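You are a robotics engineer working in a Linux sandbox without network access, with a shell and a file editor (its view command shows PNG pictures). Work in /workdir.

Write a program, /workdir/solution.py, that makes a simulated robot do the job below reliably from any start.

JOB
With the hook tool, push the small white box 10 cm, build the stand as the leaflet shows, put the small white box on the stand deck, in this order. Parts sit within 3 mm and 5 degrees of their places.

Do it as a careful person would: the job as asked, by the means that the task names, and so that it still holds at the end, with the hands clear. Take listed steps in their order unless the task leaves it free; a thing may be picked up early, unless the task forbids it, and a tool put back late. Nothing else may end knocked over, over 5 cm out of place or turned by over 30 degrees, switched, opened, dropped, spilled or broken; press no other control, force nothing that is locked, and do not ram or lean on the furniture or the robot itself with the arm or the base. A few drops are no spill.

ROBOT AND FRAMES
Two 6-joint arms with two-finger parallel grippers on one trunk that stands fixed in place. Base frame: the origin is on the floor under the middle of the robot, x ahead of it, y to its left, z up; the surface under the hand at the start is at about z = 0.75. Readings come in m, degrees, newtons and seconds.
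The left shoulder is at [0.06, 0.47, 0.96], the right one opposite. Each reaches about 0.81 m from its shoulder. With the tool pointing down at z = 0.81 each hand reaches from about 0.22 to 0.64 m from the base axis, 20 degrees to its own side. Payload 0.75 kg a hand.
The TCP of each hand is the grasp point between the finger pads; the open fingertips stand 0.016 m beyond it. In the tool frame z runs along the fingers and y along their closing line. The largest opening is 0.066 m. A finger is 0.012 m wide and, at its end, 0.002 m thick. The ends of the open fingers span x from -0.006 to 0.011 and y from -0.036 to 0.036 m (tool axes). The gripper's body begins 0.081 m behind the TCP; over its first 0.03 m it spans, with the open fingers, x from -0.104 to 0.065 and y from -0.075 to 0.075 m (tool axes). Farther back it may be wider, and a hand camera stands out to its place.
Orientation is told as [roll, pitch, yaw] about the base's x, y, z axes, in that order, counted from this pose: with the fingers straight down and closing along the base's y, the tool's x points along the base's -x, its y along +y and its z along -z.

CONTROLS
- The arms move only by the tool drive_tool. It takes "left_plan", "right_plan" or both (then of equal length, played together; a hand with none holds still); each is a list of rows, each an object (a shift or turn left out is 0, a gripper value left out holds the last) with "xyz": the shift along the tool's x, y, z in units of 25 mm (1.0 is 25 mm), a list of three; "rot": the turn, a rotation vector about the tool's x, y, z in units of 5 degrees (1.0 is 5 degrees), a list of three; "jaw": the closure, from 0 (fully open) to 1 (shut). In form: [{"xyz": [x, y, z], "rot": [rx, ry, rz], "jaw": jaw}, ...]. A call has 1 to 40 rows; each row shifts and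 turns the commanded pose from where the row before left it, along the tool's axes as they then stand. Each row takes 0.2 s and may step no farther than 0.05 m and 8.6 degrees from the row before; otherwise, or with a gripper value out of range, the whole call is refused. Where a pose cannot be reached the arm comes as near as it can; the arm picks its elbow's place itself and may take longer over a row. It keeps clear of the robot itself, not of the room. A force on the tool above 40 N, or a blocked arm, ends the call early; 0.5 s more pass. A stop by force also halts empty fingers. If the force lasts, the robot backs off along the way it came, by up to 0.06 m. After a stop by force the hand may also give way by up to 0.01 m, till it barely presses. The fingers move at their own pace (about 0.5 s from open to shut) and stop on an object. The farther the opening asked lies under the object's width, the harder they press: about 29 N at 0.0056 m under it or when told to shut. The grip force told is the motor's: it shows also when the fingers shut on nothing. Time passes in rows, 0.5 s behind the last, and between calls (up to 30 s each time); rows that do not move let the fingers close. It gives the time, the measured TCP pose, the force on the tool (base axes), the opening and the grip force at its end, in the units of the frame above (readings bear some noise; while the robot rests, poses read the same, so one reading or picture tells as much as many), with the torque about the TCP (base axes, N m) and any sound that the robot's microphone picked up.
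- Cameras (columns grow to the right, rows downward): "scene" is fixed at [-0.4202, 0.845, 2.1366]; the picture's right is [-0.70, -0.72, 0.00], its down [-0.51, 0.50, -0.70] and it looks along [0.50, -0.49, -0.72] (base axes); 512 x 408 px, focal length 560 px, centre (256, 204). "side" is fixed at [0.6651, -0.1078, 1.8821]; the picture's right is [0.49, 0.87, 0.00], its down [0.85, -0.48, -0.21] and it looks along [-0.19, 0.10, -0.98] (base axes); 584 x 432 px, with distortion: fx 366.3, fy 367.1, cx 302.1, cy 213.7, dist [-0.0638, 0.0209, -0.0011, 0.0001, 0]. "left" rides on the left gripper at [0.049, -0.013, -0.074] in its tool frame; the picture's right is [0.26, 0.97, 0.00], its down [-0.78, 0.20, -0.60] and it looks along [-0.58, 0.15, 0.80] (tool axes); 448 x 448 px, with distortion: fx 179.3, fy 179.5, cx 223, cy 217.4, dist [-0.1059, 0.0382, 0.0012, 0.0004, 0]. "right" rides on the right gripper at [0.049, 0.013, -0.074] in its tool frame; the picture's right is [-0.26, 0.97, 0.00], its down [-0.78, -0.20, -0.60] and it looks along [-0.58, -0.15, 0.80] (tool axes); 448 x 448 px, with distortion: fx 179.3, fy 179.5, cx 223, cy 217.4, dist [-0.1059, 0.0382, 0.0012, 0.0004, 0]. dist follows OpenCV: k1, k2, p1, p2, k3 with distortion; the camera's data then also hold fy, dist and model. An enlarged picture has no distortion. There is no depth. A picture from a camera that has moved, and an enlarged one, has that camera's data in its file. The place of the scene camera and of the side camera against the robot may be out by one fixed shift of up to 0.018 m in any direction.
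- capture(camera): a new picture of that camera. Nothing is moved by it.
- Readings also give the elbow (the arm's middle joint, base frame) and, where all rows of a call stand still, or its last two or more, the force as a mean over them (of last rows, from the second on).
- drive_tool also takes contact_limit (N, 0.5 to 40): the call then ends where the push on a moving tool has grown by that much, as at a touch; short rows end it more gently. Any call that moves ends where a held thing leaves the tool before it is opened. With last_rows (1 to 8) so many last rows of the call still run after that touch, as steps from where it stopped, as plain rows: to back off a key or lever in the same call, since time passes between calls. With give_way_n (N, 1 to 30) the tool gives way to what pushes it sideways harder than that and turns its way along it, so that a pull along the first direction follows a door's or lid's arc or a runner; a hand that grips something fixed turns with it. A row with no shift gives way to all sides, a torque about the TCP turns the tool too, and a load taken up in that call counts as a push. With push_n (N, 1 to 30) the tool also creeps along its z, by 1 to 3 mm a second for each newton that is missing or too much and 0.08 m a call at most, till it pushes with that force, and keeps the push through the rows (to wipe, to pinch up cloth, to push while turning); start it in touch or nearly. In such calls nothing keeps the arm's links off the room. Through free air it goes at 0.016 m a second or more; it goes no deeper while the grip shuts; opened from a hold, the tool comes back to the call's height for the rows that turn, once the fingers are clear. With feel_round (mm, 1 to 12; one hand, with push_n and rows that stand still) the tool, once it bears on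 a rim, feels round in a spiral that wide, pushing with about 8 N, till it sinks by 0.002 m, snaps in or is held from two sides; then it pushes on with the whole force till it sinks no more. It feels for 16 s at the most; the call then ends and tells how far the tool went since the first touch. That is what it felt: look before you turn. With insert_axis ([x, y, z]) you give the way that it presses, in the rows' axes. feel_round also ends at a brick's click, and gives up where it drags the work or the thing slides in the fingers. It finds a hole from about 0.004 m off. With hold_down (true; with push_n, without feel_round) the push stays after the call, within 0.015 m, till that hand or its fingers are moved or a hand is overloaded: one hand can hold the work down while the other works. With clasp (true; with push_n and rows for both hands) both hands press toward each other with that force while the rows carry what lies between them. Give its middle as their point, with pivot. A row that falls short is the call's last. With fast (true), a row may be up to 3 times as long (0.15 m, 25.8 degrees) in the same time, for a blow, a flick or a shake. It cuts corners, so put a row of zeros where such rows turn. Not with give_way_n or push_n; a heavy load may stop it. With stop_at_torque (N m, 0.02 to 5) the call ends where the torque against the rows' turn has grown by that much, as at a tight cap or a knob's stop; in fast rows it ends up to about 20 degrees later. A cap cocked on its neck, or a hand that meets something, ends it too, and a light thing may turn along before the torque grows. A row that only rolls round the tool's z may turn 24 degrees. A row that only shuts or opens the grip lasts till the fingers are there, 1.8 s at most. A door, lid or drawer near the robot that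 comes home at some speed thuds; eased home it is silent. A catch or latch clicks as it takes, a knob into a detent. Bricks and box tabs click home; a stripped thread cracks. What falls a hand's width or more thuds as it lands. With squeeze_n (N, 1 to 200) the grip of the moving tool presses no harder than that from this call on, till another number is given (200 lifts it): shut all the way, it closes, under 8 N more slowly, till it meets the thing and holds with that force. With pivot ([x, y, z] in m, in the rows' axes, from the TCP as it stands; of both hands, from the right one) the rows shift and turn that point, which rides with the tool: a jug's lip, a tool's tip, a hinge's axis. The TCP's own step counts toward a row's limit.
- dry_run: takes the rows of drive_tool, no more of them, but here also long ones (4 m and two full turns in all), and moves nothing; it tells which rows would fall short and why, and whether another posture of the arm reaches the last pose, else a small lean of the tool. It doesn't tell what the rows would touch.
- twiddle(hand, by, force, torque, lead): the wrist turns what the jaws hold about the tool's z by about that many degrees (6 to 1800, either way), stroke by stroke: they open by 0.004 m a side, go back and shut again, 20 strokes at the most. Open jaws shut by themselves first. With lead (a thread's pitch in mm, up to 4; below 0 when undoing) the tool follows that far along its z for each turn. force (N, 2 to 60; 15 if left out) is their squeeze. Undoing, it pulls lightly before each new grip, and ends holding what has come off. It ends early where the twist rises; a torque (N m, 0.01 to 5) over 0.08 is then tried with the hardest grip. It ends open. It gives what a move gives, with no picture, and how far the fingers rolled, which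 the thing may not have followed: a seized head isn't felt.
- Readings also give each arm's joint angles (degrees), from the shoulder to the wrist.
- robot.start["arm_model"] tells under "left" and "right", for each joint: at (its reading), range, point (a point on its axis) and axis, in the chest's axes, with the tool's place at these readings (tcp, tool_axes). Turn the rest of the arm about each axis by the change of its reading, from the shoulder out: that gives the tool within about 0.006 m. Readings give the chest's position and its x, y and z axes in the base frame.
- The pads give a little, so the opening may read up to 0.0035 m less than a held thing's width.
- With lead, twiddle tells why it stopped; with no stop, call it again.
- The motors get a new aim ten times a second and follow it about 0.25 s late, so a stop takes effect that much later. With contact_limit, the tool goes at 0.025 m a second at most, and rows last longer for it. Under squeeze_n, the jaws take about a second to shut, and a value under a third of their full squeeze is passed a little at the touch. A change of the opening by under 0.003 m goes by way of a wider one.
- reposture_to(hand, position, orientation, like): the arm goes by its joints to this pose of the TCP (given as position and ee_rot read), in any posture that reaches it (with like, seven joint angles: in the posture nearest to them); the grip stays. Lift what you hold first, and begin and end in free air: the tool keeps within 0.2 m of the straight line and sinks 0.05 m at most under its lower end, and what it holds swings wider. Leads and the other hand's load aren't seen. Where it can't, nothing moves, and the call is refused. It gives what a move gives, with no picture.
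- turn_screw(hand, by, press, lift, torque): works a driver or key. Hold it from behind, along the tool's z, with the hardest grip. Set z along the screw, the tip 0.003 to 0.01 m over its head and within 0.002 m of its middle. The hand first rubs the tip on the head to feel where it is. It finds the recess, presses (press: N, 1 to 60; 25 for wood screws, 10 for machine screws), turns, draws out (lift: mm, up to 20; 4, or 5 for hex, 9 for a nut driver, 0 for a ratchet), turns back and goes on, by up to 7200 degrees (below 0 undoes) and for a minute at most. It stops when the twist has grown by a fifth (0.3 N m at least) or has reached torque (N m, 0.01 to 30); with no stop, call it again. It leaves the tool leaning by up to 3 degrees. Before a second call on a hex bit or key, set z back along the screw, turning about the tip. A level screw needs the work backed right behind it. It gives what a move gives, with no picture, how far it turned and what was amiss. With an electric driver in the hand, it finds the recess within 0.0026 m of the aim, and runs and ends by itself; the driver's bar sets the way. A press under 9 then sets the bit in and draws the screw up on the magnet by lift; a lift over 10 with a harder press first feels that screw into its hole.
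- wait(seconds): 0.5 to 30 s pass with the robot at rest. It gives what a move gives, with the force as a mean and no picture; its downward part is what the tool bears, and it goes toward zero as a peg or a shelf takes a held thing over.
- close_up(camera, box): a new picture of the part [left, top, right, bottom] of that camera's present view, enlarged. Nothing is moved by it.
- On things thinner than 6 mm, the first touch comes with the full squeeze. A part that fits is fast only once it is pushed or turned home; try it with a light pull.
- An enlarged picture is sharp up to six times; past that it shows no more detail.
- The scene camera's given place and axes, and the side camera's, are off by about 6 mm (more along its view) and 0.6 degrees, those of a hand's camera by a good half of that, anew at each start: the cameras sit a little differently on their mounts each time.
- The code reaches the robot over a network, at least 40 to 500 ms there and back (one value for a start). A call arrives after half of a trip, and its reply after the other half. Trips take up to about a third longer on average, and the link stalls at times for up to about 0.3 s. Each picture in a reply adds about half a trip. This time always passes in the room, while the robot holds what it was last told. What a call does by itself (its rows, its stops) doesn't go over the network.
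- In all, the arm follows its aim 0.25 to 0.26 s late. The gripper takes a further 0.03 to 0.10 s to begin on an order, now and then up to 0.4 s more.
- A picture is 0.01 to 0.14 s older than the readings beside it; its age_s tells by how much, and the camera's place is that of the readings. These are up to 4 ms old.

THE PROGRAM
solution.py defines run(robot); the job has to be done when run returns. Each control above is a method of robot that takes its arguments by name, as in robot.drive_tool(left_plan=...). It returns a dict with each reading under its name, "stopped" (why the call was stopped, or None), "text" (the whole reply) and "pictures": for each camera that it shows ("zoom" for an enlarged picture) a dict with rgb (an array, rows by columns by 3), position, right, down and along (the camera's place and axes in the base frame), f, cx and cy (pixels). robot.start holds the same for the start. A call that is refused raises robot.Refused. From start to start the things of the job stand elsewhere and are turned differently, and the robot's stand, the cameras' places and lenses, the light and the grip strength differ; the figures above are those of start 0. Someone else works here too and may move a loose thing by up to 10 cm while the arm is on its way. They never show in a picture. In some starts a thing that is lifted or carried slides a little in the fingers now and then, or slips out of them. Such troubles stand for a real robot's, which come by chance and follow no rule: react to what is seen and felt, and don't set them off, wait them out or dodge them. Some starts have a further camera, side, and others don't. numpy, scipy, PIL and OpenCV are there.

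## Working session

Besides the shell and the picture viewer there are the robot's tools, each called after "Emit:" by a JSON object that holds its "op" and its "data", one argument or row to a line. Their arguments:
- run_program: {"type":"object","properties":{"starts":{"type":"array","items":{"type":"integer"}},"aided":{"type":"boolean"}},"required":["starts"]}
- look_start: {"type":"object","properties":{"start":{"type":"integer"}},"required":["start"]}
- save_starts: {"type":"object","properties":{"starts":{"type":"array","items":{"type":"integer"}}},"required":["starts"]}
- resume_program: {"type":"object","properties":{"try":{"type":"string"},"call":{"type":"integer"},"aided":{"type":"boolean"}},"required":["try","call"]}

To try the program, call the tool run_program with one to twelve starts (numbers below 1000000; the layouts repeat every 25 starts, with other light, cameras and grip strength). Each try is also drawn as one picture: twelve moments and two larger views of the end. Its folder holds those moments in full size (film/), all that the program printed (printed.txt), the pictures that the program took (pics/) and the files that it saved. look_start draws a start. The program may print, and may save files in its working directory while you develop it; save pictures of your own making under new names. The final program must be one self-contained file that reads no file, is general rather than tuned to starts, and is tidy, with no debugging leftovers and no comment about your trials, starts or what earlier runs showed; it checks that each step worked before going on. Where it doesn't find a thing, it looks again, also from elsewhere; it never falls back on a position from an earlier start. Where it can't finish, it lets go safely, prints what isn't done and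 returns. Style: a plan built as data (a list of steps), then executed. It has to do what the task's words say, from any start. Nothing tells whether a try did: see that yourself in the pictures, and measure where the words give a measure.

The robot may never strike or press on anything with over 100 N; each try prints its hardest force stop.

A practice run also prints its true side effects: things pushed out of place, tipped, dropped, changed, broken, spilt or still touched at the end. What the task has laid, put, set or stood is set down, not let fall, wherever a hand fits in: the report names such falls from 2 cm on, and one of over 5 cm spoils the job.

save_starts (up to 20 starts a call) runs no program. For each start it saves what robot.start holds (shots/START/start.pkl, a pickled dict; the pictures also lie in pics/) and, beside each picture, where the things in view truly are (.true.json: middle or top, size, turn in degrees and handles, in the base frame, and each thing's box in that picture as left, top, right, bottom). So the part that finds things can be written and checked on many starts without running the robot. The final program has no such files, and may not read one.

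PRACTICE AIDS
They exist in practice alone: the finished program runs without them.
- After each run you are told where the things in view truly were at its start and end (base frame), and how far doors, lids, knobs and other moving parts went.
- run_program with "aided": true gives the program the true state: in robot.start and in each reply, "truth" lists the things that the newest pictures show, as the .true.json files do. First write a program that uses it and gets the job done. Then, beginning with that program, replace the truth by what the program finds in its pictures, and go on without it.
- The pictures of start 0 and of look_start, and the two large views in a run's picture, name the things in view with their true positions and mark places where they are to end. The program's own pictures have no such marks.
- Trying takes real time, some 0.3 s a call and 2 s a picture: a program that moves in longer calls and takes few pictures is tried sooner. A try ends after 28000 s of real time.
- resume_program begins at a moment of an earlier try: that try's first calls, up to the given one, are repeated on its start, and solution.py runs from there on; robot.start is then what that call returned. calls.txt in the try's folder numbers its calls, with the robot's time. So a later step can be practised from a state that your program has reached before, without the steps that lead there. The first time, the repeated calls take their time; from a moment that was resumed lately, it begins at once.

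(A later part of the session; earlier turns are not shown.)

```bash
cd /workdir && cat src/55_things* src/60_bench* src/65_cal*
```

```text
# ---------------------------------------------------------------- things and how they are gripped

RESTING = (0.01, 0.01, 0.0005, 0.003, 0.003, 0.1)
LARGE = (0.01, 0.01, 0.002, 0.015, 0.015, 0.1)
STANDING = (0.01, 0.01, 0.003, 0.04, 0.04, 0.1)
LOOSE = (0.015, 0.015, 0.015, 0.08, 0.08, 0.1)
ROUND = 24
PAD = np.array([0.003, 0, 0.008])


@dataclass(eq=False)
class Grip:
    """The tool's pose in a thing's frame, the opening on the way there and when holding, and a sideways entry."""
    tool: np.ndarray
    opening: float
    width: float
    cost: float = 0.0
    entry: float = 0.0


def pinch(point, axes, *more):
    return Grip(pose(point - axes @ PAD, axes), *more)


def rod_grips(height, width, *others):
    """Steep grips suit a rod that stands. Flat ones, with the fingertips and also at other heights, suit one that lies."""
    steep = [pinch(height * Z, attitude(0, tilt * DEG), 0.036, width, abs(tilt - 24) / 100) for tilt in (25, 10, -10, 40)]
    return steep + [pinch(at * Z - 0.0035 * axes[:, 2], axes, 0.028, width, 0.8 + 20 * abs(at - height))
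                    for at in (height, *others) for tilt in (55, -55, 90, -90) for axes in [attitude(0, tilt * DEG)]]


def knob_grips(knobs, height, width):
    """Grips on round knobs, by which a thing can be drawn over the table."""
    return [pinch(np.r_[at, height], attitude(yaw * DEG, tilt * DEG), width + 0.024, width, tilt / 200)
            for at in knobs for yaw in range(0, 360, 20) for tilt in (10, 25, 40)]


def edge_grip(side, tilt, x, z, cost):
    """The box is wider than the fingertips open, but one of its top edges fits in farther up the fingers."""
    axes = attitude(0, tilt * DEG)
    return Grip(pose(BOX_SIDE * (side * X / 2 + Z) - axes @ (x, 0, z), axes), WIDEST, 0.059, cost, -0.022 * side)


BOX_GRIPS = [edge_grip(-1, 0, -0.0105, -0.04, 0), edge_grip(-1, -12, -0.005, -0.03, 0.05),
             edge_grip(1, 25, 0.004, -0.025, 0.2)]
DECK_GRIPS = [pinch(HANDLE - 0.011 * Z, attitude(yaw * DEG, tilt * DEG, roll * DEG), 0.032, 0.009,
                    abs(tilt) / 200 + abs(roll) / 40)
              for yaw in (0, 180) for tilt in (-30, -15, 0, 15, 30) for roll in (-7, 0, 7)]
HOOK_GRIPS = ([pinch(0.155 * X - (0.007 - abs(roll) * 0.00023) * axes[:, 2], axes, 0.06 - abs(roll) * 0.00034, 0.038,
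                     abs(roll) / 120 + abs(tilt) / 200)
               for yaw in (0, 180) for tilt in (-25, -12, 0, 12, 25) for roll in (-24, -12, 0, 12, 24)
               for axes in [attitude(yaw * DEG, tilt * DEG, roll * DEG)]]
              + [pinch(0.05 * Y, attitude(90 * DEG, tilt * DEG), 0.064, 0.045, 1.6) for tilt in (30, 42)])


@dataclass(eq=False)
class Thing:
    """A thing: where the search for it begins, its symmetry, how it may rest and, once seen, where it is."""
    name: str
    shape: list
    near: tuple
    fold: int
    doubt: tuple = RESTING
    grips: list = ()
    lift: float = 0.0
    squeeze: float = 200
    colour: str = None
    knobs: list = ()
    support: "Thing" = None
    local: np.ndarray = None
    home: np.ndarray = None

    @property
    def known(self):
        return self.local is not None and (self.support is None or self.support.known)

    @property
    def pose(self):
        return self.local if self.support is None else self.support.pose @ self.local

    @pose.setter
    def pose(self, frame):
        self.local = frame if self.support is None else inverse(self.support.pose) @ frame

    def stands_on(self, other):
        return self.support is not None and (self.support is other or self.support.stands_on(other))

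    def rest_on(self, support):
        frame, self.support = self.pose, support
        self.pose = frame

    def lose(self):
        self.near, self.support, self.local = self.middle[:2], None, None

    @property
    def centre(self):
        points = balls_of(*self.shape)[:, :3]
        return (points.min(0) + points.max(0)) / 2

    @property
    def radius(self):
        return length(balls_of(*self.shape)[:, :3] - self.centre).max()

    @property
    def middle(self):
        return place(self.pose, self.centre) if self.known else np.r_[self.near, TABLE]

    @property
    def slant(self):
        """How far from straight above it is seen best."""
        return (42 if self.fold == ROUND else 25) * DEG

    @property
    def spins(self):
        return [spin(2 * np.pi * index / self.fold) for index in range(self.fold)]

    @property
    def stances(self):
        """The poses in which it can rest, each with the order of its symmetry about the vertical."""
        if self.fold == ROUND:
            return [(pose(self.lift * Z), np.inf), (pose(0.011 * Z, turn(90 * DEG * Y)), 1)]
        return [(pose(self.lift * Z), self.fold)]

    def seen(self, guess, picture, bodies, **options):
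        """Fit it near a guess; the quality counts only where enough of it shows, in the right colour."""
        found = refit(self.shape, guess, self.doubt, picture, pose(place(guess, self.centre)), bodies, **options)
        found.quality *= min(1, found.shown / (0.2 if self.known else 0.4))
        if self.colour:
            low = place(found.pose, np.outer(np.linspace(0.002, 0.012, 6), Z))
            face = low + 0.007 * unit(np.cross(found.pose[:3, 2], np.cross(picture.eye - low, found.pose[:3, 2])))
            logs = np.median(np.log(picture.colours(picture.pixels(face)) + 12), 0)
            hues = {name: logs @ hue for name, hue in HUES.items()}
            found.quality *= max(hues, key=hues.get) == self.colour and hues[self.colour] > 0.12
        return found


# ---------------------------------------------------------------- the bench: free ways and looks

SURE, LIKELY = 0.62, 0.5
TRUNK = [block((0.06, -0.6, 0.775), (0.186, 0.6, 0.837))] + [upright((0.06, y), 0.8, 1.0, 0.09) for y in (-0.47, 0.47)]
SPOTS = [np.array([x, y, TABLE]) for x in (0.27, 0.5, 0.73) for y in (-0.5, -0.25, 0, 0.25, 0.5)]


class Bench:
    """The two arms and all that is known of the things on the table."""

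    def __init__(self, robot):
        self.link = Link(robot)
        self.arms = self.left, self.right = Arm(self.link, "left"), Arm(self.link, "right")
        self.base = Thing("base", BASE, (0.45, 0.04), 2, knobs=knob_grips(SOCKETS, SOCKET_TOP - 0.004, 0.021))
        self.box = Thing("box", BOX, (0.66, 0.3), 4, RESTING, BOX_GRIPS, squeeze=11)
        self.hook = Thing("hook", HOOK, (0.7, 0.28), 1, LARGE, HOOK_GRIPS, 0.021)
        self.deck = Thing("deck", DECK, (0.48, -0.3), 1, LOOSE, DECK_GRIPS, 0.01,
                          knobs=knob_grips(PINS.values(), PIN_TOP + 0.001, 0.005))
        self.legs = [Thing("leg", LEG, (0.4, 0.4), ROUND, STANDING, rod_grips(0.047, 0.0166, 0.062), 0.005) for _ in SOCKETS]
        self.posts = {colour: Thing(f"{colour} post", post_shape(colour), (0.32, -0.24), ROUND, STANDING,
                                    rod_grips(body - 0.004, 0.0148, body + 0.013), 0.002, colour=colour)
                      for colour, body in POST_BODIES.items()}
        self.trays = [Thing("tray", LEG_TRAY, (0.38, 0.38), 2), Thing("tray", TRAY, (0.38, -0.38), 2)]
        self.leaflet = Thing("leaflet", LEAFLET, (0.72, -0.24), 1, LARGE)
        self.things = [self.base, self.trays[0], *self.legs, self.box, self.hook,
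                       self.leaflet, self.deck, self.trays[1], *self.posts.values()]
        self.push_origin = None

    @property
    def floor(self):
        """The height over which the hands travel; it lies higher while some thing could be anywhere."""
        return TABLE if all(thing.known for thing in self.things) else TABLE + 0.09

    @property
    def field(self):
        """Two corners of the part of the table that the job's things take up; beyond lie its edge and other gear."""
        points = np.vstack([cover(thing.shape, thing.home)[:, :2] for thing in self.things])
        return points.min(0) - (0, 0.02), points.max(0) + (0.08, 0.05)

    def other(self, arm):
        return self.right if arm is self.left else self.left

    def holder(self, thing):
        return next((arm for arm in self.arms if arm.load is thing), None)

    def bodies(self, arm, apart=()):
        """What is in the way of an arm and of its camera."""
        other = self.other(arm)
        if other.load:
            other.load.pose = other.tool @ other.hold
        bodies = [(thing.shape, thing.pose) for thing in self.things
                  if thing.known and thing not in (arm.load, *apart) and not thing.stands_on(arm.load)]
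        berth = [Balls(other.balls(other.joints) + (0, 0, 0, 0.025))] * (other not in apart)
        return bodies + [([solid], pose()) for solid in TRUNK + berth]

    def gaps(self, arm, path, apart=(), opening=None, floor=TABLE):
        """The gaps from an arm and its load to each body and to the table, at each set of joint angles."""
        balls = [arm.balls(joints, opening) for joints in path]
        if arm.load and arm.load not in apart:
            balls = [np.vstack([own, cover(arm.load.shape, arm.forward(joints) @ arm.hold)])
                     for own, joints in zip(balls, path)]
        balls = np.array(balls)
        return np.c_[gaps_to(balls, self.bodies(arm, apart)), (balls[..., 2] - balls[..., 3]).min(1) - floor]

    def room(self, thing, frames, apart=()):
        """The gap from a thing to the nearest other thing or to the border of the field, at each of some poses."""
        bodies = [(other.shape, other.pose) for other in self.things
                  if other.known and other not in (thing, *apart) and not other.stands_on(thing)]
        balls = np.array([cover(thing.shape, frame) for frame in frames])
        gaps, (low, high) = gaps_to(balls, bodies + [(TRUNK, pose(0.01 * X))]), self.field
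        return np.c_[gaps, balls[..., :2].mean(1) - low, high - balls[..., :2].max(1)].min(1)

    def route(self, arm, tool):
        """A path of the joints to a pose, as high over the things as it takes to clear them; None if there is none."""
        ends, routes = (arm.joints, arm.backward(tool)), []
        for height in (0, 0.87, 0.92, 0.97, 1.03, 1.12):
            corners = np.array([ends[0], *(arm.raised(joints, height) for joints in ends), ends[1]])
            marks = np.r_[0, np.cumsum(length(np.diff(corners, axis=0) * (1, 1, 0.8, 0.5, 0.5, 0.5)) + 1e-9)]
            gone = marks[-1] * eased(2 + int(marks[-1] / (2.8 * DEG if arm.load else 4.2 * DEG)))
            path = np.array([np.interp(gone, marks, column) for column in corners.T]).T
            gaps = self.gaps(arm, path, floor=self.floor).min(1)
            wanted = np.minimum(0.03, min(gaps[0], gaps[-1], 0.02) - 0.003 + 0.1 * np.minimum(gone, marks[-1] - gone))
            routes.append(((gaps - wanted).min(), gaps.min(), path))
            if routes[-1][0] > 0:
                break
        _, gap, path = max(routes, key=lambda route: route[0])
        return path if gap > min(0.003, gaps[0] - 0.001) else None

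    def go(self, arm, tool):
        path = self.route(arm, tool)
        if path is None:
            raise Failed(f"the {arm.side} arm has no free way")
        arm.trim = np.zeros(3)
        arm.follow(path)
        arm.anchor()

    def park(self, arm):
        """Take a hand out of the way, without tilting its load."""
        axes = turn(-arm.joints[0] * Z) @ arm.tool[:3, :3] if arm.load else attitude(0, 10 * DEG)
        rest = pose(np.array([0.36 if arm.load else 0.27, 0.46 * arm.sign, 1.04]) + HAND * axes[:, 2] * (1, 1, 0), axes)
        if length(arm.tool[:3, 3] - rest[:3, 3]) > 0.06:
            self.go(arm, rest)

    def viewpoints(self, arm, point, reach):
        """Joint angles at which the camera faces a point from a distance, with room round the hand."""
        tools = []
        for yaw, tilt, roll in itertools.product(range(-90, 91, 30), range(-15, 61, 15), (-25, 0, 25)):
            axes = attitude(bearing(point - arm.shoulder) + yaw * DEG, tilt * DEG, roll * DEG)
            sight = arm.mount[:3, 3] + reach * unit(np.array([-0.15, 0.1 * arm.sign, 1]))
            tools.append(pose(point - axes @ sight, axes))
        views = [arm.backward(tool) for tool in tools if arm.leeway(tool) > 4 * DEG]
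        gaps = self.gaps(arm, views, floor=self.floor).min(1) if views else []
        return [view for view, gap in zip(views, gaps) if gap > 0.025]

    def face(self, arm, points, reach, slant, apart, used):
        """Bring a camera to where it sees most of some points, from about a distance and a slant.

        It shuns the directions of the eyes in used, and adds its own. Tells whether there is such a place.
        """
        middle, bodies = points.mean(0), self.bodies(arm, apart)
        points = points[::1 + len(points) // 40]
        views = []
        for farther in (0, 0.06, 0.12, 0.2, 0.3, 0.4):
            if len(views) < 25:
                views += self.viewpoints(arm, middle, reach + farther)
        if not views:
            return False
        tools = [arm.forward(view) for view in views]
        eyes = np.array([place(tool, arm.mount[:3, 3]) for tool in tools])
        costs = (abs(np.arccos(unit(eyes - middle)[:, 2]) - slant) + 2 * length(eyes - middle)
                 + 0.12 * length(views - arm.joints)
                 + sum(0.6 * (unit(eyes - middle) @ unit(eye - middle) > np.cos(25 * DEG)) for eye in used))
        blinds = finger_blinds(arm.opening)
        ranked = sorted(np.argsort(costs)[:25],
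                        key=lambda k: costs[k] + 2.5 * hidden(points, eyes[k], bodies + [(blinds, tools[k])]).mean())
        for index in ranked:
            if self.route(arm, tools[index]) is not None:
                if length(views[index] - arm.joints) > 3 * DEG:
                    self.go(arm, tools[index])
                used.append(eyes[index])
                return True
        return False

    def sight(self, arm, thing, guess=None):
        """Fit a thing in an enlarged picture from where the arm stands; tells whether it is there."""
        guess = thing.pose if guess is None else guess
        picture = arm.picture(surround(thing.shape, guess, 0.015))
        held = [(arm.load.shape, arm.tool @ arm.hold)] if arm.load else []
        found = thing.seen(guess, picture, self.bodies(arm, [thing]) + held)
        moved = length(place(found.pose, thing.centre) - place(guess, thing.centre))
        there = found.quality >= (SURE if moved > 0.003 or not thing.known else LIKELY)
        if there:
            thing.pose = found.pose
        return there

    def looker(self, point):
        """The free arm that is nearer to a point; the other one makes way, unless it has a load."""
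        arm = min(self.arms, key=lambda arm: length(point - arm.shoulder) + 0.3 * length(point - arm.tool[:3, 3])
                  + bool(arm.load))
        if not self.other(arm).load:
            self.park(self.other(arm))
        return arm

    def view(self, thing, guess, used):
        """Go and see whether a thing is about at a pose."""
        arm = self.looker(place(guess, thing.centre))
        return (self.face(arm, cover(thing.shape, guess)[:, :3], 0.16 + thing.radius, thing.slant, [thing], used)
                and self.sight(arm, thing, guess))

    def seek(self, thing, spot, used):
        """Go and search round a spot; returns the poses at which a thing seems to be."""
        arm, span = self.looker(spot), 0.15
        ring = spot + span * np.array([heading(angle * DEG) for angle in range(0, 360, 30)])
        if not self.face(arm, np.vstack([ring, (ring + spot) / 2]), 0.3 + thing.radius / 2, thing.slant, self.things, used):
            return []
        picture = arm.picture(np.vstack([ring + (ring - spot) * 4 * thing.radius, ring + thing.radius * Z]))
        bodies, poses = self.bodies(arm, [thing]), []
        twins = [body for body in bodies if body[0] is thing.shape]
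        for stance in thing.stances:
            fits = [thing.seen(guess, picture, bodies, tries=1)
                    for guess in guesses(thing.shape, [stance], picture, spot, span, 8)
                    if all(distance(place(guess, thing.centre), *twin) > 0.005 for twin in twins)]
            fits.sort(key=lambda found: -found.quality)
            poses += [found.pose for found in fits[:1] if found.quality > (0.42 if thing.colour else 0.55)]
        return poses

    def confirm(self, thing):
        """See whether a thing is still about where it was: past a load, else from one or two sides."""
        used = []
        return thing.known and (any(self.sight(arm, thing) for arm in self.arms if arm.load)
                                or any(self.view(thing, thing.pose, used) for _ in range(2)))

    def look(self, thing):
        """Bring a thing's pose up to date: look where it was, then round there, then all over the table."""
        if self.confirm(thing):
            return
        last, used = np.r_[thing.middle[:2], TABLE], []
        thing.lose()
        for arm in self.arms:
            if arm.load:
                self.park(arm)
        for spot in ([last] + sorted(SPOTS, key=lambda spot: length(spot - last))[:9]) * 2:
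            if any(self.view(thing, guess, used[-1:]) for guess in self.seek(thing, spot, used)):
                return
        raise Failed(f"the {thing.name} is nowhere to be seen")


# ---------------------------------------------------------------- calibration

def adjust(bench, sightings):
    """Fit joint offsets, camera mounts and the base's place to sightings of the base; returns the misfit."""
    doubt = np.r_[0.05, 0.05, 0.2, np.tile([0.02, 0.01, 0.01] + [0.05] * 3 + [0.003] * 3 + [0.006] * 3, 2)]
    start = flat(*bench.base.pose[:2, 3], bearing(bench.base.pose[:, 0]))

    def residuals(x):
        x = x * doubt
        bench.base.pose = start @ flat(*x[:3], z=0)
        for arm, own in zip(bench.arms, x[3:].reshape(2, 12)):
            arm.offsets, arm.mount = own[:6], arm.nominal_mount @ twist(own[6:])
        misses = [untwist(inverse(bench.base.pose) @ arm.forward(read + arm.offsets) @ arm.mount @ seen)
                  / (length(seen[:3, 3]) / 0.22) ** 2 for arm, read, seen in sightings]
        return (np.array(misses) / ([0.0003] * 3 + [0.002] * 3)).ravel(), 1.0

    x = solve(residuals, np.zeros(len(doubt)), (1e4, 1e4, 30, 8, 5))
    return np.sqrt(np.mean(residuals(x)[0] ** 2))


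def sight_base(bench, arm, middle):
    """Fit the base in a new picture of an arm that may be some degrees out."""
    base = bench.base
    picture = arm.picture(middle + np.c_[SQUARE, [0] * 4] * (0.11 if base.known else 0.2))
    found = refit(BASE, base.pose, LOOSE, picture, base.pose) if base.known else Fit(None)
    if found.quality < 0.8:
        fits = [refit(BASE, guess, LOOSE, picture, guess) for guess in guesses(BASE, base.stances, picture, middle, 0.14, 3)]
        found = max(fits + [found], key=lambda found: found.quality)
    if found.quality < 0.7 or found.shown < 0.5:
        return None
    if base.known and found.pose[:3, 0] @ base.pose[:3, 0] < 0:
        found.pose = found.pose @ spin(np.pi)
    return picture, found.pose


def calibrate(bench):
    """Show the base to both cameras from many postures, and learn how far the readings are out."""
    base, sightings = bench.base, []
    base.lose()
    for arm in bench.arms:
        arm.offsets, arm.mount = np.zeros(6), arm.nominal_mount
    spots = [base.middle] + [np.array([x, y, TABLE]) for x in (0.45, 0.3, 0.6) for y in (0.04, -0.2, 0.28)]
    for arm in (bench.right, bench.left):
        bench.park(bench.other(arm))
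        visited, count = [], 0
        while count < 7:
            if len(visited) > 18:
                raise Failed(f"the {arm.side} camera doesn't find the base")
            middle = base.middle if base.known else spots[len(visited) % len(spots)]
            views = bench.viewpoints(arm, middle, 0.25 if count else 0.34)
            if count:
                view = max(views, key=lambda view: length((view - visited) * (3, 2, 2, 1, 1.5, 0.8)).min())
            else:
                view = min(views, key=lambda view: arm.forward(view)[2, 2] + 0.03 * length(view - arm.joints)
                           + sum(length(view - other) < 0.5 for other in visited))
            bench.go(arm, arm.forward(view))
            visited.append(view)
            seen = sight_base(bench, arm, middle)
            if seen:
                picture, base.pose = seen
                sightings.append((arm, arm.joints - arm.offsets, inverse(picture.camera) @ base.pose))
                count += 1
                if adjust(bench, sightings) > 3:
                    raise Failed("the views of the base don't agree")
```

```bash
cd /workdir && cat src/70_handle*
```

```text
# ---------------------------------------------------------------- taking and putting

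IN_HAND = (0.006, 0.0006, 0.006, 0.1, 0.2, 0.03)
SLIPS = ([pose(0.012 * way) for way in (Z, -Z, X, -X, Z - X / 2, 2 * Z - X)]
         + [pose(axes=turn(sign * angle * DEG * Y)) for angle in range(15, 91, 15) for sign in (1, -1)])
PECKS = 0.0012 * np.array([(0, 0, 0), (0, 0, 0), X, -X, Y, -Y, X + Y, -X - Y, X - Y, Y - X])


def approach(tool, grip):
    """The poses by which the open hand comes to a grip: above it, beside it and on it."""
    beside = tool @ pose(grip.entry * X)
    return beside @ pose(-0.045 * Z), beside, tool


def merits(bench, arm, paths, apart, opening):
    """How well an arm can pass through each of some equally long lists of poses; -inf where it can't."""
    leeways = np.array([min(map(arm.leeway, path)) for path in paths])
    result, open_ways = np.full(len(paths), -np.inf), np.flatnonzero(leeways > 0)
    if len(open_ways):
        joints = np.array([[arm.backward(tool) for tool in paths[index]] for index in open_ways])
        gaps = bench.gaps(arm, joints.reshape(-1, 6), [*apart, bench.other(arm)], opening)
        gaps = gaps.reshape(*joints.shape[:2], -1).min(1)
        merit = (0.25 * np.log(np.minimum(leeways[open_ways] / (25 * DEG), 1)) - 40 * np.maximum(0.012 - gaps, 0).sum(1)
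                 - abs(joints[:, -1]) @ (0, 0, 0, 0.1, 0, 0.04))
        result[open_ways] = np.where(gaps.min(1) > -0.001, merit, -np.inf)
    return result


def ways(bench, thing, frames):
    """For each arm and grip that can hold a thing at one of some poses: the merit and the best tool pose."""
    found = {}
    for arm, grip in itertools.product(bench.arms, thing.grips):
        tools = [frame @ turning @ grip.tool for frame in frames for turning in thing.spins]
        paths = [(shifted(tool, 0.03 * Z), *approach(tool, grip)) for tool in tools]
        merit = merits(bench, arm, paths, [thing], grip.opening) - grip.cost / 2
        if merit.max() > -np.inf:
            found[arm, grip] = merit.max(), tools[merit.argmax()]
    return found


def ease(bench, thing, frame, other, **changes):
    """How well a thing could be gripped at a pose, with the hands empty and another thing changed."""
    supposed = copy.copy(bench)
    supposed.arms = supposed.left, supposed.right = [copy.copy(arm) for arm in bench.arms]
    supposed.left.load = supposed.right.load = None
    supposed.things = [replace(other, **changes) if each is other else each for each in bench.things]
    return max((merit for merit, _ in ways(supposed, thing, [frame]).values()), default=-np.inf)


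def places(bench, thing, near, gap=0.012):
    """Poses at which a thing lies free, tilted as at the pose near; those that move it least come first."""
    middle, steps = place(near, thing.centre), [0.002 * k * abs(k) + 0.015 * k for k in range(-10, 11)]
    yaws = [0] if thing.fold == ROUND and near[2, 2] > 0.9 else np.arange(-180, 180, 12) * DEG
    moves = sorted(itertools.product(steps, steps, yaws), key=lambda move: length(move * np.r_[1, 1, thing.radius / 2]))
    for first in range(0, len(moves), 100):
        frames = [shifted(turned(near, yaw * Z, middle), (x, y, 0)) for x, y, yaw in moves[first:first + 100]]
        yield from itertools.compress(frames, bench.room(thing, frames) > gap)


def see_hold(bench, arm):
    """See how the load sits in the fingers, where it may have slid or swivelled; tells whether that is clear."""
    thing, pad, guess, bodies = arm.load, arm.tool @ pose(PAD), arm.tool @ arm.hold, bench.bodies(arm)
    if not arm.holds:
        raise Failed(f"the {thing.name} has left the fingers")
    picture = arm.picture(surround(thing.shape, guess, 0.014))
    found = refit(thing.shape, guess, IN_HAND, picture, pad, bodies)
    for slip in SLIPS:
        if found.quality < 0.76:
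            other = refit(thing.shape, pad @ slip @ inverse(pad) @ guess, IN_HAND, picture, pad, bodies, 1)
            if other.quality > found.quality + 0.08 and other.hits > 0.9 * found.hits:
                found = other
    if found.quality > 0.52:
        arm.hold = inverse(arm.tool) @ found.pose
    thing.pose = arm.tool @ arm.hold
    return found.quality > 0.52


def check_hold(bench, arm):
    if not see_hold(bench, arm):
        raise Failed(f"it isn't clear how the {arm.load.name} is held")


def take(bench, arm, thing, grip, tool):
    """Shut a hand on a thing, after a last look at it from close by."""
    hold = inverse(tool) @ thing.pose
    bench.park(bench.other(arm))
    arm.open_to(WIDEST)
    bench.go(arm, approach(tool, grip)[0])
    if not bench.sight(arm, thing):
        raise Failed(f"the {thing.name} isn't seen where it was")
    _, beside, tool = approach(thing.pose @ inverse(hold), grip)
    arm.open_to(grip.opening)
    arm.glide(beside @ pose(-0.004 * Z), 0.006)
    arm.settle(beside, 0.001)
    if grip.entry:
        arm.nudge(tool)
    arm.load, arm.grip, arm.hold = thing, grip, shifted(hold, place(inverse(arm.tool), tool[:3, 3]) * (1, 0, 1))
    thing.rest_on(None)
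    arm.shut(thing.squeeze)
    if not arm.holds:
        raise Failed(f"the fingers have missed the {thing.name}")


def lift(bench, arm):
    """Draw the load straight up out of its place."""
    arm.rise(0.03, 0.004)
    check_hold(bench, arm)


def release(arm):
    """Open the fingers and take them away from the load."""
    thing, grip = arm.load, arm.grip
    thing.pose = arm.tool @ arm.hold
    if not arm.holds:
        thing.lose()
    arm.load = None
    above, beside, _ = approach(arm.tool, grip)
    arm.open_to(grip.opening)
    if grip.entry:
        arm.glide(beside, 0.004)
    arm.glide(above, 0.006)
    arm.open_to(WIDEST)


def drag(bench, thing, shift):
    """Draw a thing over the table by its leading knob, raised a little."""
    tools, options = [thing.pose @ grip.tool for grip in thing.knobs], []
    paths = [(*approach(tool, grip), shifted(tool, shift)) for tool, grip in zip(tools, thing.knobs)]
    for arm in bench.arms:
        reach = merits(bench, arm, paths, [thing], thing.knobs[0].opening)
        options += [(merit - grip.cost + 10 * (tool[:3, 3] - thing.middle) @ unit(shift), arm, grip, tool)
                    for merit, grip, tool in zip(reach, thing.knobs, tools)]
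    merit, arm, grip, tool = max(options, key=lambda option: option[0])
    if merit == -np.inf:
        raise Failed(f"no hand can reach the {thing.name}")
    take(bench, arm, thing, grip, tool)
    start = arm.tool
    for step, pace in ((0.004 * Z, 0.002), (shift + 0.004 * Z, 0.007), (shift, 0.002)):
        arm.glide(shifted(start, step), pace)
    release(arm)


def fetch(bench, thing, goals):
    """Take up a thing so that it can be brought to one of some poses, if need be after setting it down elsewhere."""
    for _ in range(4):
        if bench.holder(thing):
            break
        bench.look(thing)
        stop, picks, puts = None, ways(bench, thing, [thing.pose]), ways(bench, thing, goals)
        if thing.knobs and not picks:
            homeward = min((arm.shoulder - thing.middle for arm in bench.arms), key=length)
            drag(bench, thing, 0.05 * heading(bearing(homeward)))
            continue
        if not picks or not puts:
            raise Failed(f"no hand can reach the {thing.name}" + (" at its place" if picks else ""))
        if not picks.keys() & puts.keys():
            stop, puts = stopover(bench, thing, picks, puts)
        arm, grip = max(picks.keys() & puts.keys(), key=lambda key: picks[key][0] + puts[key][0])
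        take(bench, arm, thing, grip, picks[arm, grip][1])
        lift(bench, arm)
        if stop is not None:
            lay(bench, arm, best_goal(bench, arm, [stop]))
    if not bench.holder(thing):
        raise Failed(f"the {thing.name} doesn't come to lie as it should")
    return bench.holder(thing)


def stopover(bench, thing, picks, puts):
    """A free place at which a thing can pass from one of some grips to one of some others, and the ways there."""
    for stop in itertools.islice(places(bench, thing, thing.pose), 0, 4000, 7):
        there = ways(bench, thing, [stop])
        if there.keys() & picks.keys() and any(there[key][0] > -1.3 for key in there.keys() & puts.keys()):
            return stop, there
    raise Failed(f"no grip takes the {thing.name} to its place")


def carry_merits(bench, arm, frames):
    """How well an arm can bring its load to each of some poses, and let go there."""
    paths = [approach(frame @ inverse(arm.hold), arm.grip) for frame in frames]
    return merits(bench, arm, paths, [arm.load], arm.grip.opening)


def best_goal(bench, arm, goals):
    """The one of some poses, or of their turns that look alike, to which an arm brings its load best."""
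    frames = [goal @ turning for goal in goals for turning in arm.load.spins]
    merit = carry_merits(bench, arm, frames)
    if merit.max() == -np.inf:
        raise Failed(f"the {arm.load.name} can't be brought to its place as it is held")
    return frames[merit.argmax()]


def lay(bench, arm, goal):
    """Set the load down at a pose."""
    bench.park(bench.other(arm))
    bench.go(arm, shifted(goal, 0.025 * Z) @ inverse(arm.hold))
    see_hold(bench, arm)
    tool = goal @ inverse(arm.hold)
    arm.glide(shifted(tool, 0.008 * Z), 0.004)
    with contextlib.suppress(Failed):
        arm.settle(shifted(tool, 0.005 * Z), 0.001)
    arm.glide(shifted(tool, -0.002 * Z), 0.002)
    release(arm)


def set_aside(bench, arm):
    """Set the load down where it came from, or else at a free place near by; a leg stands only in its tray."""
    thing = arm.load
    stances = thing.stances[1:] if thing.shape is LEG else thing.stances
    spots = [places(bench, thing, flat(*arm.tool[:2, 3]) @ stance) for stance, _ in stances]
    home = [thing.home] * (thing.fold == ROUND)
    for frame in itertools.chain(home, *itertools.islice(zip(*spots), 0, 2000, 7)):
        if carry_merits(bench, arm, [frame @ turning for turning in thing.spins]).max() > -np.inf:
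            return lay(bench, arm, best_goal(bench, arm, [frame]))
    raise Failed(f"there is no room for the {thing.name}")


def watch(bench, arm, thing):
    """See whether a thing is still about where it was; where the load hides it, the other hand goes to look."""
    seen = bench.confirm(thing)
    bench.park(bench.other(arm))
    return seen


def bring(bench, arm, target, plan):
    """Carry the load over a target, and see that this hasn't been moved meanwhile.

    plan gives the poses that the load is to take there; they are returned in the target's frame.
    """
    for wary in (True, True, False):
        known, frames = target.pose, plan()
        tool = frames[0] @ inverse(arm.hold)
        bench.park(bench.other(arm))
        bench.go(arm, arm.forward(arm.raised(arm.backward(tool), tool[2, 3] + 0.08)))
        check_hold(bench, arm)
        if not wary or watch(bench, arm, target) and length((target.pose - known)[:3, 3]) < 0.008:
            return [inverse(known) @ frame for frame in frames]
        bench.park(arm)
        bench.look(target)


def sits(thing, home, play):
    """Whether a thing was last seen at a home on its support: 3 mm up or down and a play sideways at most."""
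    balls = cover(thing.shape, thing.local)
    misses = min((balls - cover(thing.shape, home @ turning) for turning in thing.spins), key=np.linalg.norm)
    return abs(misses[:, 2]).max() < 0.003 and length(misses[:, :2]).max() < play


def check_seat(bench, arm, thing, support, home):
    """See that a thing that was just let go sits at a home on a support; in doubt, look again from farther off."""
    thing.rest_on(support)
    bench.sight(arm, support)
    if bench.sight(arm, thing) and sits(thing, home, 0.005):
        return
    thing.local = home
    for each in (support, thing):
        bench.look(each)
    thing.rest_on(support)
    if not sits(thing, home, 0.007):
        thing.rest_on(None)
        raise Failed(f"the {thing.name} doesn't sit at its place")


def seat(bench, thing, support, homes, depth, forces=()):
    """Put a part on at one of its homes on a support, where it sinks by a depth; press it with forces till it clicks."""
    arm = fetch(bench, thing, [support.pose @ home for home in homes])
    home, = bring(bench, arm, support, lambda: [best_goal(bench, arm, [support.pose @ home for home in homes])])

    def tool(above, offset=0.0):
        return shifted(support.pose @ home, above * Z + offset) @ inverse(arm.hold)

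    def height():
        return (arm.tool - tool(0))[2, 3]

    def peck(offset):
        """Try to put the part on at an offset; tells whether it went home."""
        arm.settle(tool(depth + 0.002, offset), 0.0006, place(arm.hold, feet))
        arm.glide(tool(depth - 0.006, offset), 0.002)
        if height() > depth - 0.003:
            return False
        arm.glide(tool(0, offset), 0.002)
        for force in forces:
            if not link.clicked and -0.004 < height() < (0.008 if force <= 4 else 0.003):
                arm.press(tool(0, offset), force, foot())
        return link.clicked if forces else height() < 0.003

    def foot():
        return (support.pose @ home)[:3, 3]

    link, feet = bench.link, np.c_[SOCKETS, [0] * 4] * (thing.fold != ROUND)
    link.clicked = False
    arm.glide(tool(depth + 0.025))
    for offset in PECKS:
        arm.glide(tool(depth + 0.008), 0.005)
        arm.nudge(tool(depth + 0.006))
        if not watch(bench, arm, support):
            raise Failed(f"the {support.name} isn't seen where it was")
        check_hold(bench, arm)
        if peck(offset):
            break
    else:
        raise Failed(f"the {thing.name} doesn't go on")
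    arm.press(shifted(arm.tool, -0.001 * Z), 2, foot())
    release(arm)
    if forces and not link.clicked:
        raise Failed(f"the {thing.name} has come loose again")
    check_seat(bench, arm, thing, support, home)
```

```bash
cd /workdir && cat src/80_job* src/90_run* dev/tail.py dev/full.py
```

```text
# ---------------------------------------------------------------- the steps of the job

PUSH = 0.105
AWAY = pose(9 * Z)
DECK_HOMES = [flat(0, 0, yaw, SOCKET_TOP - SPIGOT + SHOULDER) for yaw in (0, np.pi)]
CONTACTS = ([flat(0, y, yaw * DEG, 0) for y, yaw in ((0.135, 0), (0.11, 0), (0.135, 180))]
            + [flat(x, 0, yaw * DEG, 0) for x in (0.28, 0.385) for yaw in (90, -90)])


def survey(bench):
    """Find the things whose place isn't known."""
    for thing in bench.things:
        if not thing.known:
            bench.look(thing)
        if thing.home is None:
            thing.home = thing.pose


def box_ease(bench, box_pose, hook_pose):
    return ease(bench, bench.box, box_pose, bench.hook, local=hook_pose)


def pushed(bench):
    return np.zeros(3) if bench.push_origin is None else bench.box.middle - bench.push_origin


def strokes(bench):
    """Ways to push the box the rest of its way: a merit and the hook's poses above, before, midway and after."""
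    box, hook, found = bench.box, bench.hook, []
    middle = box.pose[:3, 3]
    gone = pushed(bench)
    for skew in np.arange(0, 360, 15) * DEG:
        yaw = bearing(box.pose[:, 0]) + skew
        way, corner = heading(yaw), abs(np.sin(2 * skew))
        left = np.sqrt(max(0, (gone @ way) ** 2 - gone @ gone + PUSH ** 2)) - gone @ way
        track = [flat(*(middle + share * left * way)[:2], yaw) for share in (0.3, 0.6, 1)]
        gap = bench.room(box, track, [hook]).min() - 0.015 * corner
        if gap < 0.003:
            continue
        outward = min((track[-1][:3, 3] - arm.shoulder for arm in bench.arms), key=length)
        grips = max(box_ease(bench, shifted(track[-1], 0.012 * heading(bearing(outward))), AWAY), min(-3, 3 - 10 * length(outward)))
        undone = max(0, PUSH - 0.005 - length((track[-1] - box.home)[:3, 3]))
        merit = grips - 0.5 * corner + 20 * min(gap, 0.02) - 10 * left - 10 * undone
        for contact, lean, slope, height in itertools.product(CONTACTS, range(-24, 25, 8), (-12, 0, 12), (0.03, 0.04)):
            tilted = pose(axes=turn(slope * DEG * X) @ turn(lean * DEG * Y)) @ inverse(contact)
            touch = flat(*(middle - (BOX_SIDE / 2 + PIPE) * way)[:2], yaw, TABLE + height) @ tilted
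            balls = cover(HOOK, touch)
            if (balls[:, 2] - balls[:, 3]).min() > TABLE + 0.004:
                back = -(0.018 + 0.014 * corner) * way
                found.append((merit - (abs(lean) + 2 * abs(slope)) / 150 - 10 * height,
                              [shifted(touch, shift) for shift in (back + 0.07 * Z, back, left / 2 * way, left * way)]))
    return found


def best_stroke(bench, holds):
    """The best of the ways to push, and the best of some holds for it; a hold has an arm, a pose and a merit."""
    options = strokes(bench)
    frames = [frame for _, stroke in options for frame in stroke]
    room = bench.room(bench.hook, frames, [bench.box]).reshape(-1, 4).min(1) if options else []
    options = [(merit + 30 * min(gap, 0.02), stroke) for (merit, stroke), gap in zip(options, room) if gap > 0.004]
    best = (-np.inf, None, None)
    for key, (arm, hold, ease) in holds.items():
        paths = [[frame @ inverse(hold) for frame in stroke] for _, stroke in options]
        reach = merits(bench, arm, paths, [bench.hook, bench.box], 2 * PIPE)
        best = max([best] + [(ease + own + merit, key, stroke) for own, (merit, stroke) in zip(reach, options)],
                   key=lambda option: option[0])
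    if best[1] is None:
        raise Failed("there is no free way to push the box")
    return best[1:]


def take_hook(bench):
    hook = bench.hook
    bench.look(hook)
    picks = ways(bench, hook, [hook.pose])
    holds = {(arm, grip): (arm, inverse(grip.tool), merit) for (arm, grip), (merit, _) in picks.items()}
    (arm, grip), _ = best_stroke(bench, holds)
    take(bench, arm, hook, grip, picks[arm, grip][1])
    lift(bench, arm)
    return arm


def push_box(bench):
    box = bench.box
    for _ in range(5):
        bench.look(box)
        if length(pushed(bench)) > PUSH - 0.003:
            return
        arm = bench.holder(bench.hook) or take_hook(bench)
        stroke = bring(bench, arm, box, lambda: best_stroke(bench, {arm: (arm, arm.hold, 0)})[1][1:])
        before, midway, after = (box.pose @ frame @ inverse(arm.hold) for frame in stroke)
        if bench.push_origin is None:
            bench.push_origin = box.middle
        arm.glide(shifted(before, 0.01 * Z))
        arm.settle(before, 0.002)
        arm.glide(after, 0.004)
        box.pose = shifted(box.pose, 2 * (after - midway)[:3, 3])
        arm.settle(after, 0.002)
        arm.glide(between(after, before, 0.015 / length((after - before)[:3, 3])))
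        arm.rise(0.07)
    raise Failed("the box doesn't go far enough")


def lay_hook(bench):
    """Lay the hook down as near to its home as it leaves the box free to be gripped."""
    hook, box = bench.hook, bench.box
    enough = box_ease(bench, box.pose, AWAY) - 0.1
    if not bench.holder(hook) and box_ease(bench, box.pose, hook.pose) >= enough:
        return
    arm = fetch(bench, hook, [hook.pose])
    for frame in places(bench, hook, hook.home):
        if carry_merits(bench, arm, [frame]) > -0.9 and box_ease(bench, box.pose, frame) >= enough:
            lay(bench, arm, frame)
            return bench.look(hook)
    raise Failed("there is no room for the hook")


def return_hook(bench):
    hook = bench.hook
    for _ in range(3):
        if not bench.holder(hook) and length(cover(HOOK, hook.pose) - cover(HOOK, hook.home)).max() < 0.035:
            return
        lay(bench, fetch(bench, hook, [hook.home]), hook.home)
        bench.look(hook)
    raise Failed("the hook isn't back at its place")


def farness(bench, point):
    return max(length((point - arm.shoulder)[:2]) for arm in bench.arms)


def base_track(bench, shift):
    """Poses through which the base may swing while it is drawn."""
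    return [shifted(bench.base.pose, share * shift) @ spin(share * yaw * DEG)
            for share in np.linspace(0.2, 1, 5) for yaw in (-35, 0, 35)]


def base_shift(bench):
    """The shift that takes the base to a free place that both hands reach; zero if they reach it already."""
    base, nearest = bench.base, bench.field[0][0] + 0.05
    limit, options = max(0.55, farness(bench, nearest * X) + 0.015), []
    if farness(bench, base.middle) < limit + 0.02:
        return np.zeros(3)
    bench.look(base)
    for x, y in itertools.product(nearest + np.arange(0, 0.13, 0.015), np.arange(-0.075, 0.08, 0.015)):
        spot = np.array([x, y, TABLE])
        shift = spot - base.pose[:3, 3]
        if farness(bench, spot) < limit:
            options.append((12 * min(bench.room(base, base_track(bench, shift)).min(), 0.03) - 0.1 * length(shift)
                            + 1.5 * min(0.2, *(length(post.middle - spot) for post in bench.posts.values()))
                            - 4 * max(farness(bench, spot), 0.53), shift))
    return max(options, key=lambda option: option[0])[1]


def track_gap(bench, post, frame, shift):
    return gaps_to(cover(post.shape, frame), [(BASE, each) for each in base_track(bench, shift)]).min()


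def hinders(bench, post, shift):
    """Whether a post is in the way of the base's shift or, with none, would be hard to grip beside the stand."""
    if shift.any():
        return track_gap(bench, post, post.pose, shift) < 0.005
    return ease(bench, post, post.pose, bench.base, shape=STAND) < ease(bench, post, post.pose, bench.base) - 0.4


def move_post(bench, post, shift):
    """Set a post down at a free place that is clear of the base's way."""
    spots = (frame for frame in places(bench, post, post.home, 0.025) if track_gap(bench, post, frame, shift) > 0.035)
    stand = {"shape": STAND, "local": shifted(bench.base.pose, shift)}
    spot = max(itertools.islice(spots, 8), key=lambda frame: ease(bench, post, frame, bench.base, **stand))
    arm = fetch(bench, post, [spot])
    lay(bench, arm, best_goal(bench, arm, [spot]))
    bench.look(post)
    post.home = post.pose


def draw_base(bench):
    """Draw the base by its leading socket to where both hands reach it, moving posts out of its way."""
    for _ in range(5):
        shift = base_shift(bench)
        for post in bench.posts.values():
            if bench.holder(post) or hinders(bench, post, shift):
                move_post(bench, post, shift)
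        if not shift.any():
            return
        drag(bench, bench.base, shift)
        bench.look(bench.base)
    raise Failed("the base doesn't come within reach")


def fit_leg(bench, index):
    """Press a leg into the free socket that is farthest away."""
    base = bench.base
    if not bench.holder(bench.legs[index]):
        draw_base(bench)
    taken = [leg.local[:2, 3] for leg in bench.legs if leg.support]
    homes = [pose((*at, SOCKET_TOP - SPIGOT)) for at in SOCKETS if all(length(other - at) > 0.02 for other in taken)]
    home = max(homes, key=lambda home: length((base.pose @ home)[:3, 3] - bench.left.shoulder))
    seat(bench, bench.legs[index], base, [home], SPIGOT, (4, 8, 12, 18))


def fit_deck(bench):
    seat(bench, bench.deck, bench.base, DECK_HOMES, LEG_TOP - SHOULDER)


def fit_post(bench, colour):
    home = pose((*PINS[colour], DECK_TOP))
    seat(bench, bench.posts[colour], bench.deck, [home], PIN_TOP - DECK_TOP, (2, 4, 6, 8, 11))


def check_deck(bench):
    """Put the deck on again if the work on it has raised it off the legs."""
    deck, used = bench.deck, []
    for _ in range(3 * (deck.support is bench.base)):
        if bench.view(deck, deck.pose, used) and sits(deck, DECK_HOMES[0], np.inf):
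            return
    fit_deck(bench)


def put_box(bench):
    box, deck, middle = bench.box, bench.deck, pose((0, -0.004, DECK_TOP))
    if not bench.holder(box):
        bench.look(box)
        if box_ease(bench, box.pose, AWAY) == -np.inf:
            bench.push_origin = None
            push_box(bench)
        lay_hook(bench)
    arm = fetch(bench, box, [deck.pose @ middle])
    home, = bring(bench, arm, deck, lambda: [best_goal(bench, arm, [deck.pose @ middle])])
    lay(bench, arm, deck.pose @ home)
    check_seat(bench, arm, box, deck, home)


def clear_hands(bench):
    for arm in bench.arms:
        bench.park(arm)


# ---------------------------------------------------------------- the plan

PLAN = [
    ("clear the hands", clear_hands),
    ("calibrate the arms", calibrate),
    ("find the things", survey),
    ("push the box with the hook", push_box),
    ("lay the hook down", lay_hook),
    ("draw the base within reach", draw_base),
    *[(f"press leg {index + 1} into the base", fit_leg, index) for index in range(len(SOCKETS))],
    ("put the deck on the legs", fit_deck),
    *[(f"press the {colour} post on its pin", fit_post, colour) for colour in PINS],
    ("see that the deck still sits", check_deck),
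    ("put the box on the deck", put_box),
    ("put the hook back", return_hook),
    ("clear the hands", clear_hands),
]


def recover(bench, afresh):
    """After a failure, bring the hands clear of the things; to start afresh, they also set down their loads."""
    for arm in bench.arms:
        arm.trim = np.zeros(3)
        if arm.load and (not arm.holds or arm.grip in arm.load.knobs):
            release(arm)
        elif arm.load:
            arm.rise(0.03, 0.004)
            if afresh:
                set_aside(bench, arm)
        elif bench.gaps(arm, [arm.joints], floor=bench.floor).min() < 0.015:
            arm.glide(arm.tool @ pose(-0.04 * Z), 0.006)
            arm.open_to(WIDEST)


def give_up(bench):
    """Lower each load till it all but touches, let go of it and clear the hands."""
    for arm in bench.arms:
        if arm.load:
            tools = [shifted(arm.tool, -drop * Z) for drop in np.arange(0, 0.5, 0.003)]
            touching = bench.gaps(arm, list(map(arm.backward, tools))).min(1) < 0.003
            arm.glide(tools[touching.argmax()], 0.004)
            release(arm)
    clear_hands(bench)


def attempt(bench, words, action, *arguments):
    """Do a step, trying again where it fails; tells whether it is done."""
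    for failures in range(6):
        try:
            if failures and bench.base.home is not None:
                survey(bench)
            action(bench, *arguments)
            return True
        except (Failed, ValueError) as trouble:
            print(f"Trying to {words}: {trouble}.")
        with contextlib.suppress(Failed, ValueError):
            recover(bench, afresh=failures % 2)
    return False


def run(robot):
    bench = Bench(robot)
    for index, step in enumerate(PLAN):
        if not attempt(bench, *step):
            attempt(bench, "let go", give_up)
            print("Not done:", "; ".join(words for words, *_ in PLAN[index:-1]))
            return
    print("Done.")


# ---- development logging
import pickle as _pk, time as _time, base64 as _b64, traceback as _tb
np.set_printoptions(linewidth=200,suppress=True,formatter={'float':lambda v:'%.1f'%v})
LOG={'calls':[],'pics':[],'fits':[],'states':{}}; B=[None]; TR={}
_call=Link.call
def _truth(r):
    for t in r.get('truth') or []:
        if 'centre' in t:
            if t['name']=='stand leg':
                L=TR.setdefault('legs',[]); L[:]=[l for l in L if length(np.array(l['centre'])-t['centre'])>.02]+[t]
            else: TR[t['name']]=t
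def call(self,control,**kw):
    r=_call(self,control,**kw); _truth(r)
    e=dict(name=control,kw=kw,r={k:v for k,v in r.items() if k!='pictures'})
    if B[0]: e['arms']={a.side:dict(aim=a.aim,rising=a.lean,offsets=a.offsets,tool=a.tool) for a in B[0].arms}
    LOG['calls'].append(e)
    if r.get('stopped'): print('  STOP',len(LOG['calls']),r['stopped'])
    for l in r['text'].split('\n'):
        if any(w in l.lower() for w in('sound','heard','click','thud','out of reach','went')): print('  TEXT',len(LOG['calls']),l[:200])
    return r
Link.call=call
_picture=Arm.picture
def picture(self,points):
    p=_picture(self,points); p.index=len(LOG['pics'])
    LOG['pics'].append(dict(n=len(LOG['calls']),side=self.side,camera=p.camera,f=p.focus,c=p.middle+.5,tool=self.tool,opening=self.opening,points=np.mean(points,0),truth=self.link.readings.get('truth')))
    return p
Arm.picture=picture
_fit=fit
def fit(shape,guess,doubt,pictures,*a,**k):
    r=_fit(shape,guess,doubt,pictures,*a,**k)
    name=next((t.name for t in B[0].things if t.shape is shape),'?')
    LOG['fits'].append(dict(name=name,pics=[p.index for p in pictures],guess=guess,pose=r.pose,quality=r.quality))
    return r
_init=Bench.__init__
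def init(self,robot):
    _init(self,robot); B[0]=self; _truth(robot.start); LOG['start']={k:v for k,v in robot.start.items() if k!='pictures'}
Bench.__init__=init
def N(): return len(LOG['calls'])
def show(T): return '%s %s'%(T[:3,3]*1e3,Rotation.from_matrix(T[:3,:3]).as_euler('xyz',True))
def save_log(): _pk.dump(LOG,open('log.pkl','wb')); print('calls',N(),'pics',len(LOG['pics']),'clock',B[0].link.readings['clock'],'cpu %.0f'%_time.process_time())

def note(s): LOG.setdefault('notes',[]).append('%d %s'%(N(),s))
def tr_of(t):
    key={'base':'stand base','box':'small white box','hook':'hook tool','deck':'stand deck','leaflet':'box stand leaflet'}.get(t.name,t.name.replace(' post',' marker post'))
    C=[c for c in B[0].link.readings.get('truth') or [] if 'centre' in c and c['name'].endswith(key)]
    if not C or not t.known: return ''
    m=place(t.pose,(.2085,.0835,0)) if t.name=='hook' else t.middle
    c=min(C,key=lambda c:length(m-c['centre'])); return 'err%s y%d t%d'%((m-c['centre'])*1e3,c['yaw'],c['tilt'])
SIX=np.array([1e3]*3+[1/DEG]*3)
_see_hold=see_hold
def see_hold(b,a):
    h=a.hold; n=len(LOG['fits']); r=_see_hold(b,a)
    note('p%d hold %s %s q%.2f w%.1f %s %s'%(len(LOG['pics'])-1,a.side[0],a.load.name,max(f['quality'] for f in LOG['fits'][n:]),a.opening*1e3,untwist(pose(-PAD)@a.hold@inverse(h)@pose(PAD))*SIX,tr_of(a.load))); return r
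_seen=Thing.seen; LAST=[None]
def seen(self,*a,**k):
    LAST[0]=r=_seen(self,*a,**k); return r
Thing.seen=seen
_sight=Bench.sight
def sight(self,a,t,guess=None):
    g=t.pose if guess is None else guess; r=_sight(self,a,t,guess); f=LAST[0]
    note('p%d sight %s %s q%.2f s%.2f %s at %s d%s %s'%(len(LOG['pics'])-1,a.side[0],t.name,f.quality,f.shown,'ok' if r else 'NO',show(f.pose),(f.pose-g)[:3,3]*1e3,tr_of(t) if r else '')); return r
Bench.sight=sight
_seek=Bench.seek
def seek(self,t,spot,used):
    r=_seek(self,t,spot,used); note('p%d seek %s at %s: %d'%(len(LOG['pics'])-1,t.name,spot[:2]*1e3,len(r))); return r
Bench.seek=seek
_take=take
def take(b,a,t,g,tool):
    note('take %s %s%d leeway %.0f'%(t.name,a.side[0],(list(t.grips)+list(t.knobs)).index(g),a.leeway(tool)/DEG)); _take(b,a,t,g,tool); note('took w%.1f'%(a.opening*1e3))
_release=release
def release(a):
    note('release %s at %s w%.1f'%(a.load.name,show(a.tool@a.hold),a.opening*1e3)); _release(a)
_settle=Arm.settle
def settle(self,goal,*a):
    n=N()
    try: _settle(self,goal,*a)
    finally: note('settle %d nudges, miss %s'%((N()-n)//2,untwist(inverse(self.tool)@goal)*SIX))
Arm.settle=settle
_press=Arm.press
def press(self,goal,force,point):
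    _press(self,goal,force,point); note('press %g dz %.1f clicked %s'%(force,(self.tool-goal)[2,3]*1e3,self.link.clicked))
Arm.press=press
_sits=sits
def sits(t,home,play):
    r=_sits(t,home,play); m=cover(t.shape,t.local)-cover(t.shape,home); note('sits %s %s dz %.1f xy %.1f'%(t.name,r,abs(m[:,2]).max()*1e3,length(m[:,:2]).max()*1e3)); return r
_adjust=adjust
def adjust(b,s):
    r=_adjust(b,s); note('adjust %d misfit %.2f'%(len(s),r)); return r
_print=print
def print(*a):
    s=' '.join(map(str,a)); note(s)
    if s.startswith(('Trying','Not done','Done','  STOP','calls','pushed','##')): _print(N(),s[:200])
_attempt=attempt
def attempt(b,words,*a):
    note('== %s (%.0f s)'%(words,b.link.readings['clock']))
    LOG['states'][N()]=dict(words=words,origin=b.push_origin,arms=[(x.offsets,x.mount,x.nominal_mount,x.aim,x.lean,x.hold,x.load and b.things.index(x.load),x.load and (list(x.load.grips)+list(x.load.knobs)).index(x.grip)) for x in b.arms],things=[(t.local,b.things.index(t.support) if t.support else None,t.home) for t in b.things])
    r=_attempt(b,words,*a)
    if a[0] is push_box: print('pushed %.1f'%(length(pushed(b))*1e3))
    return r
_run=run
def run(robot):
    try: _run(robot)
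    except Exception: _tb.print_exc()
    finally: save_log(); open('notes.txt','w').write('\n'.join(LOG.get('notes',[]))+'\n')
```

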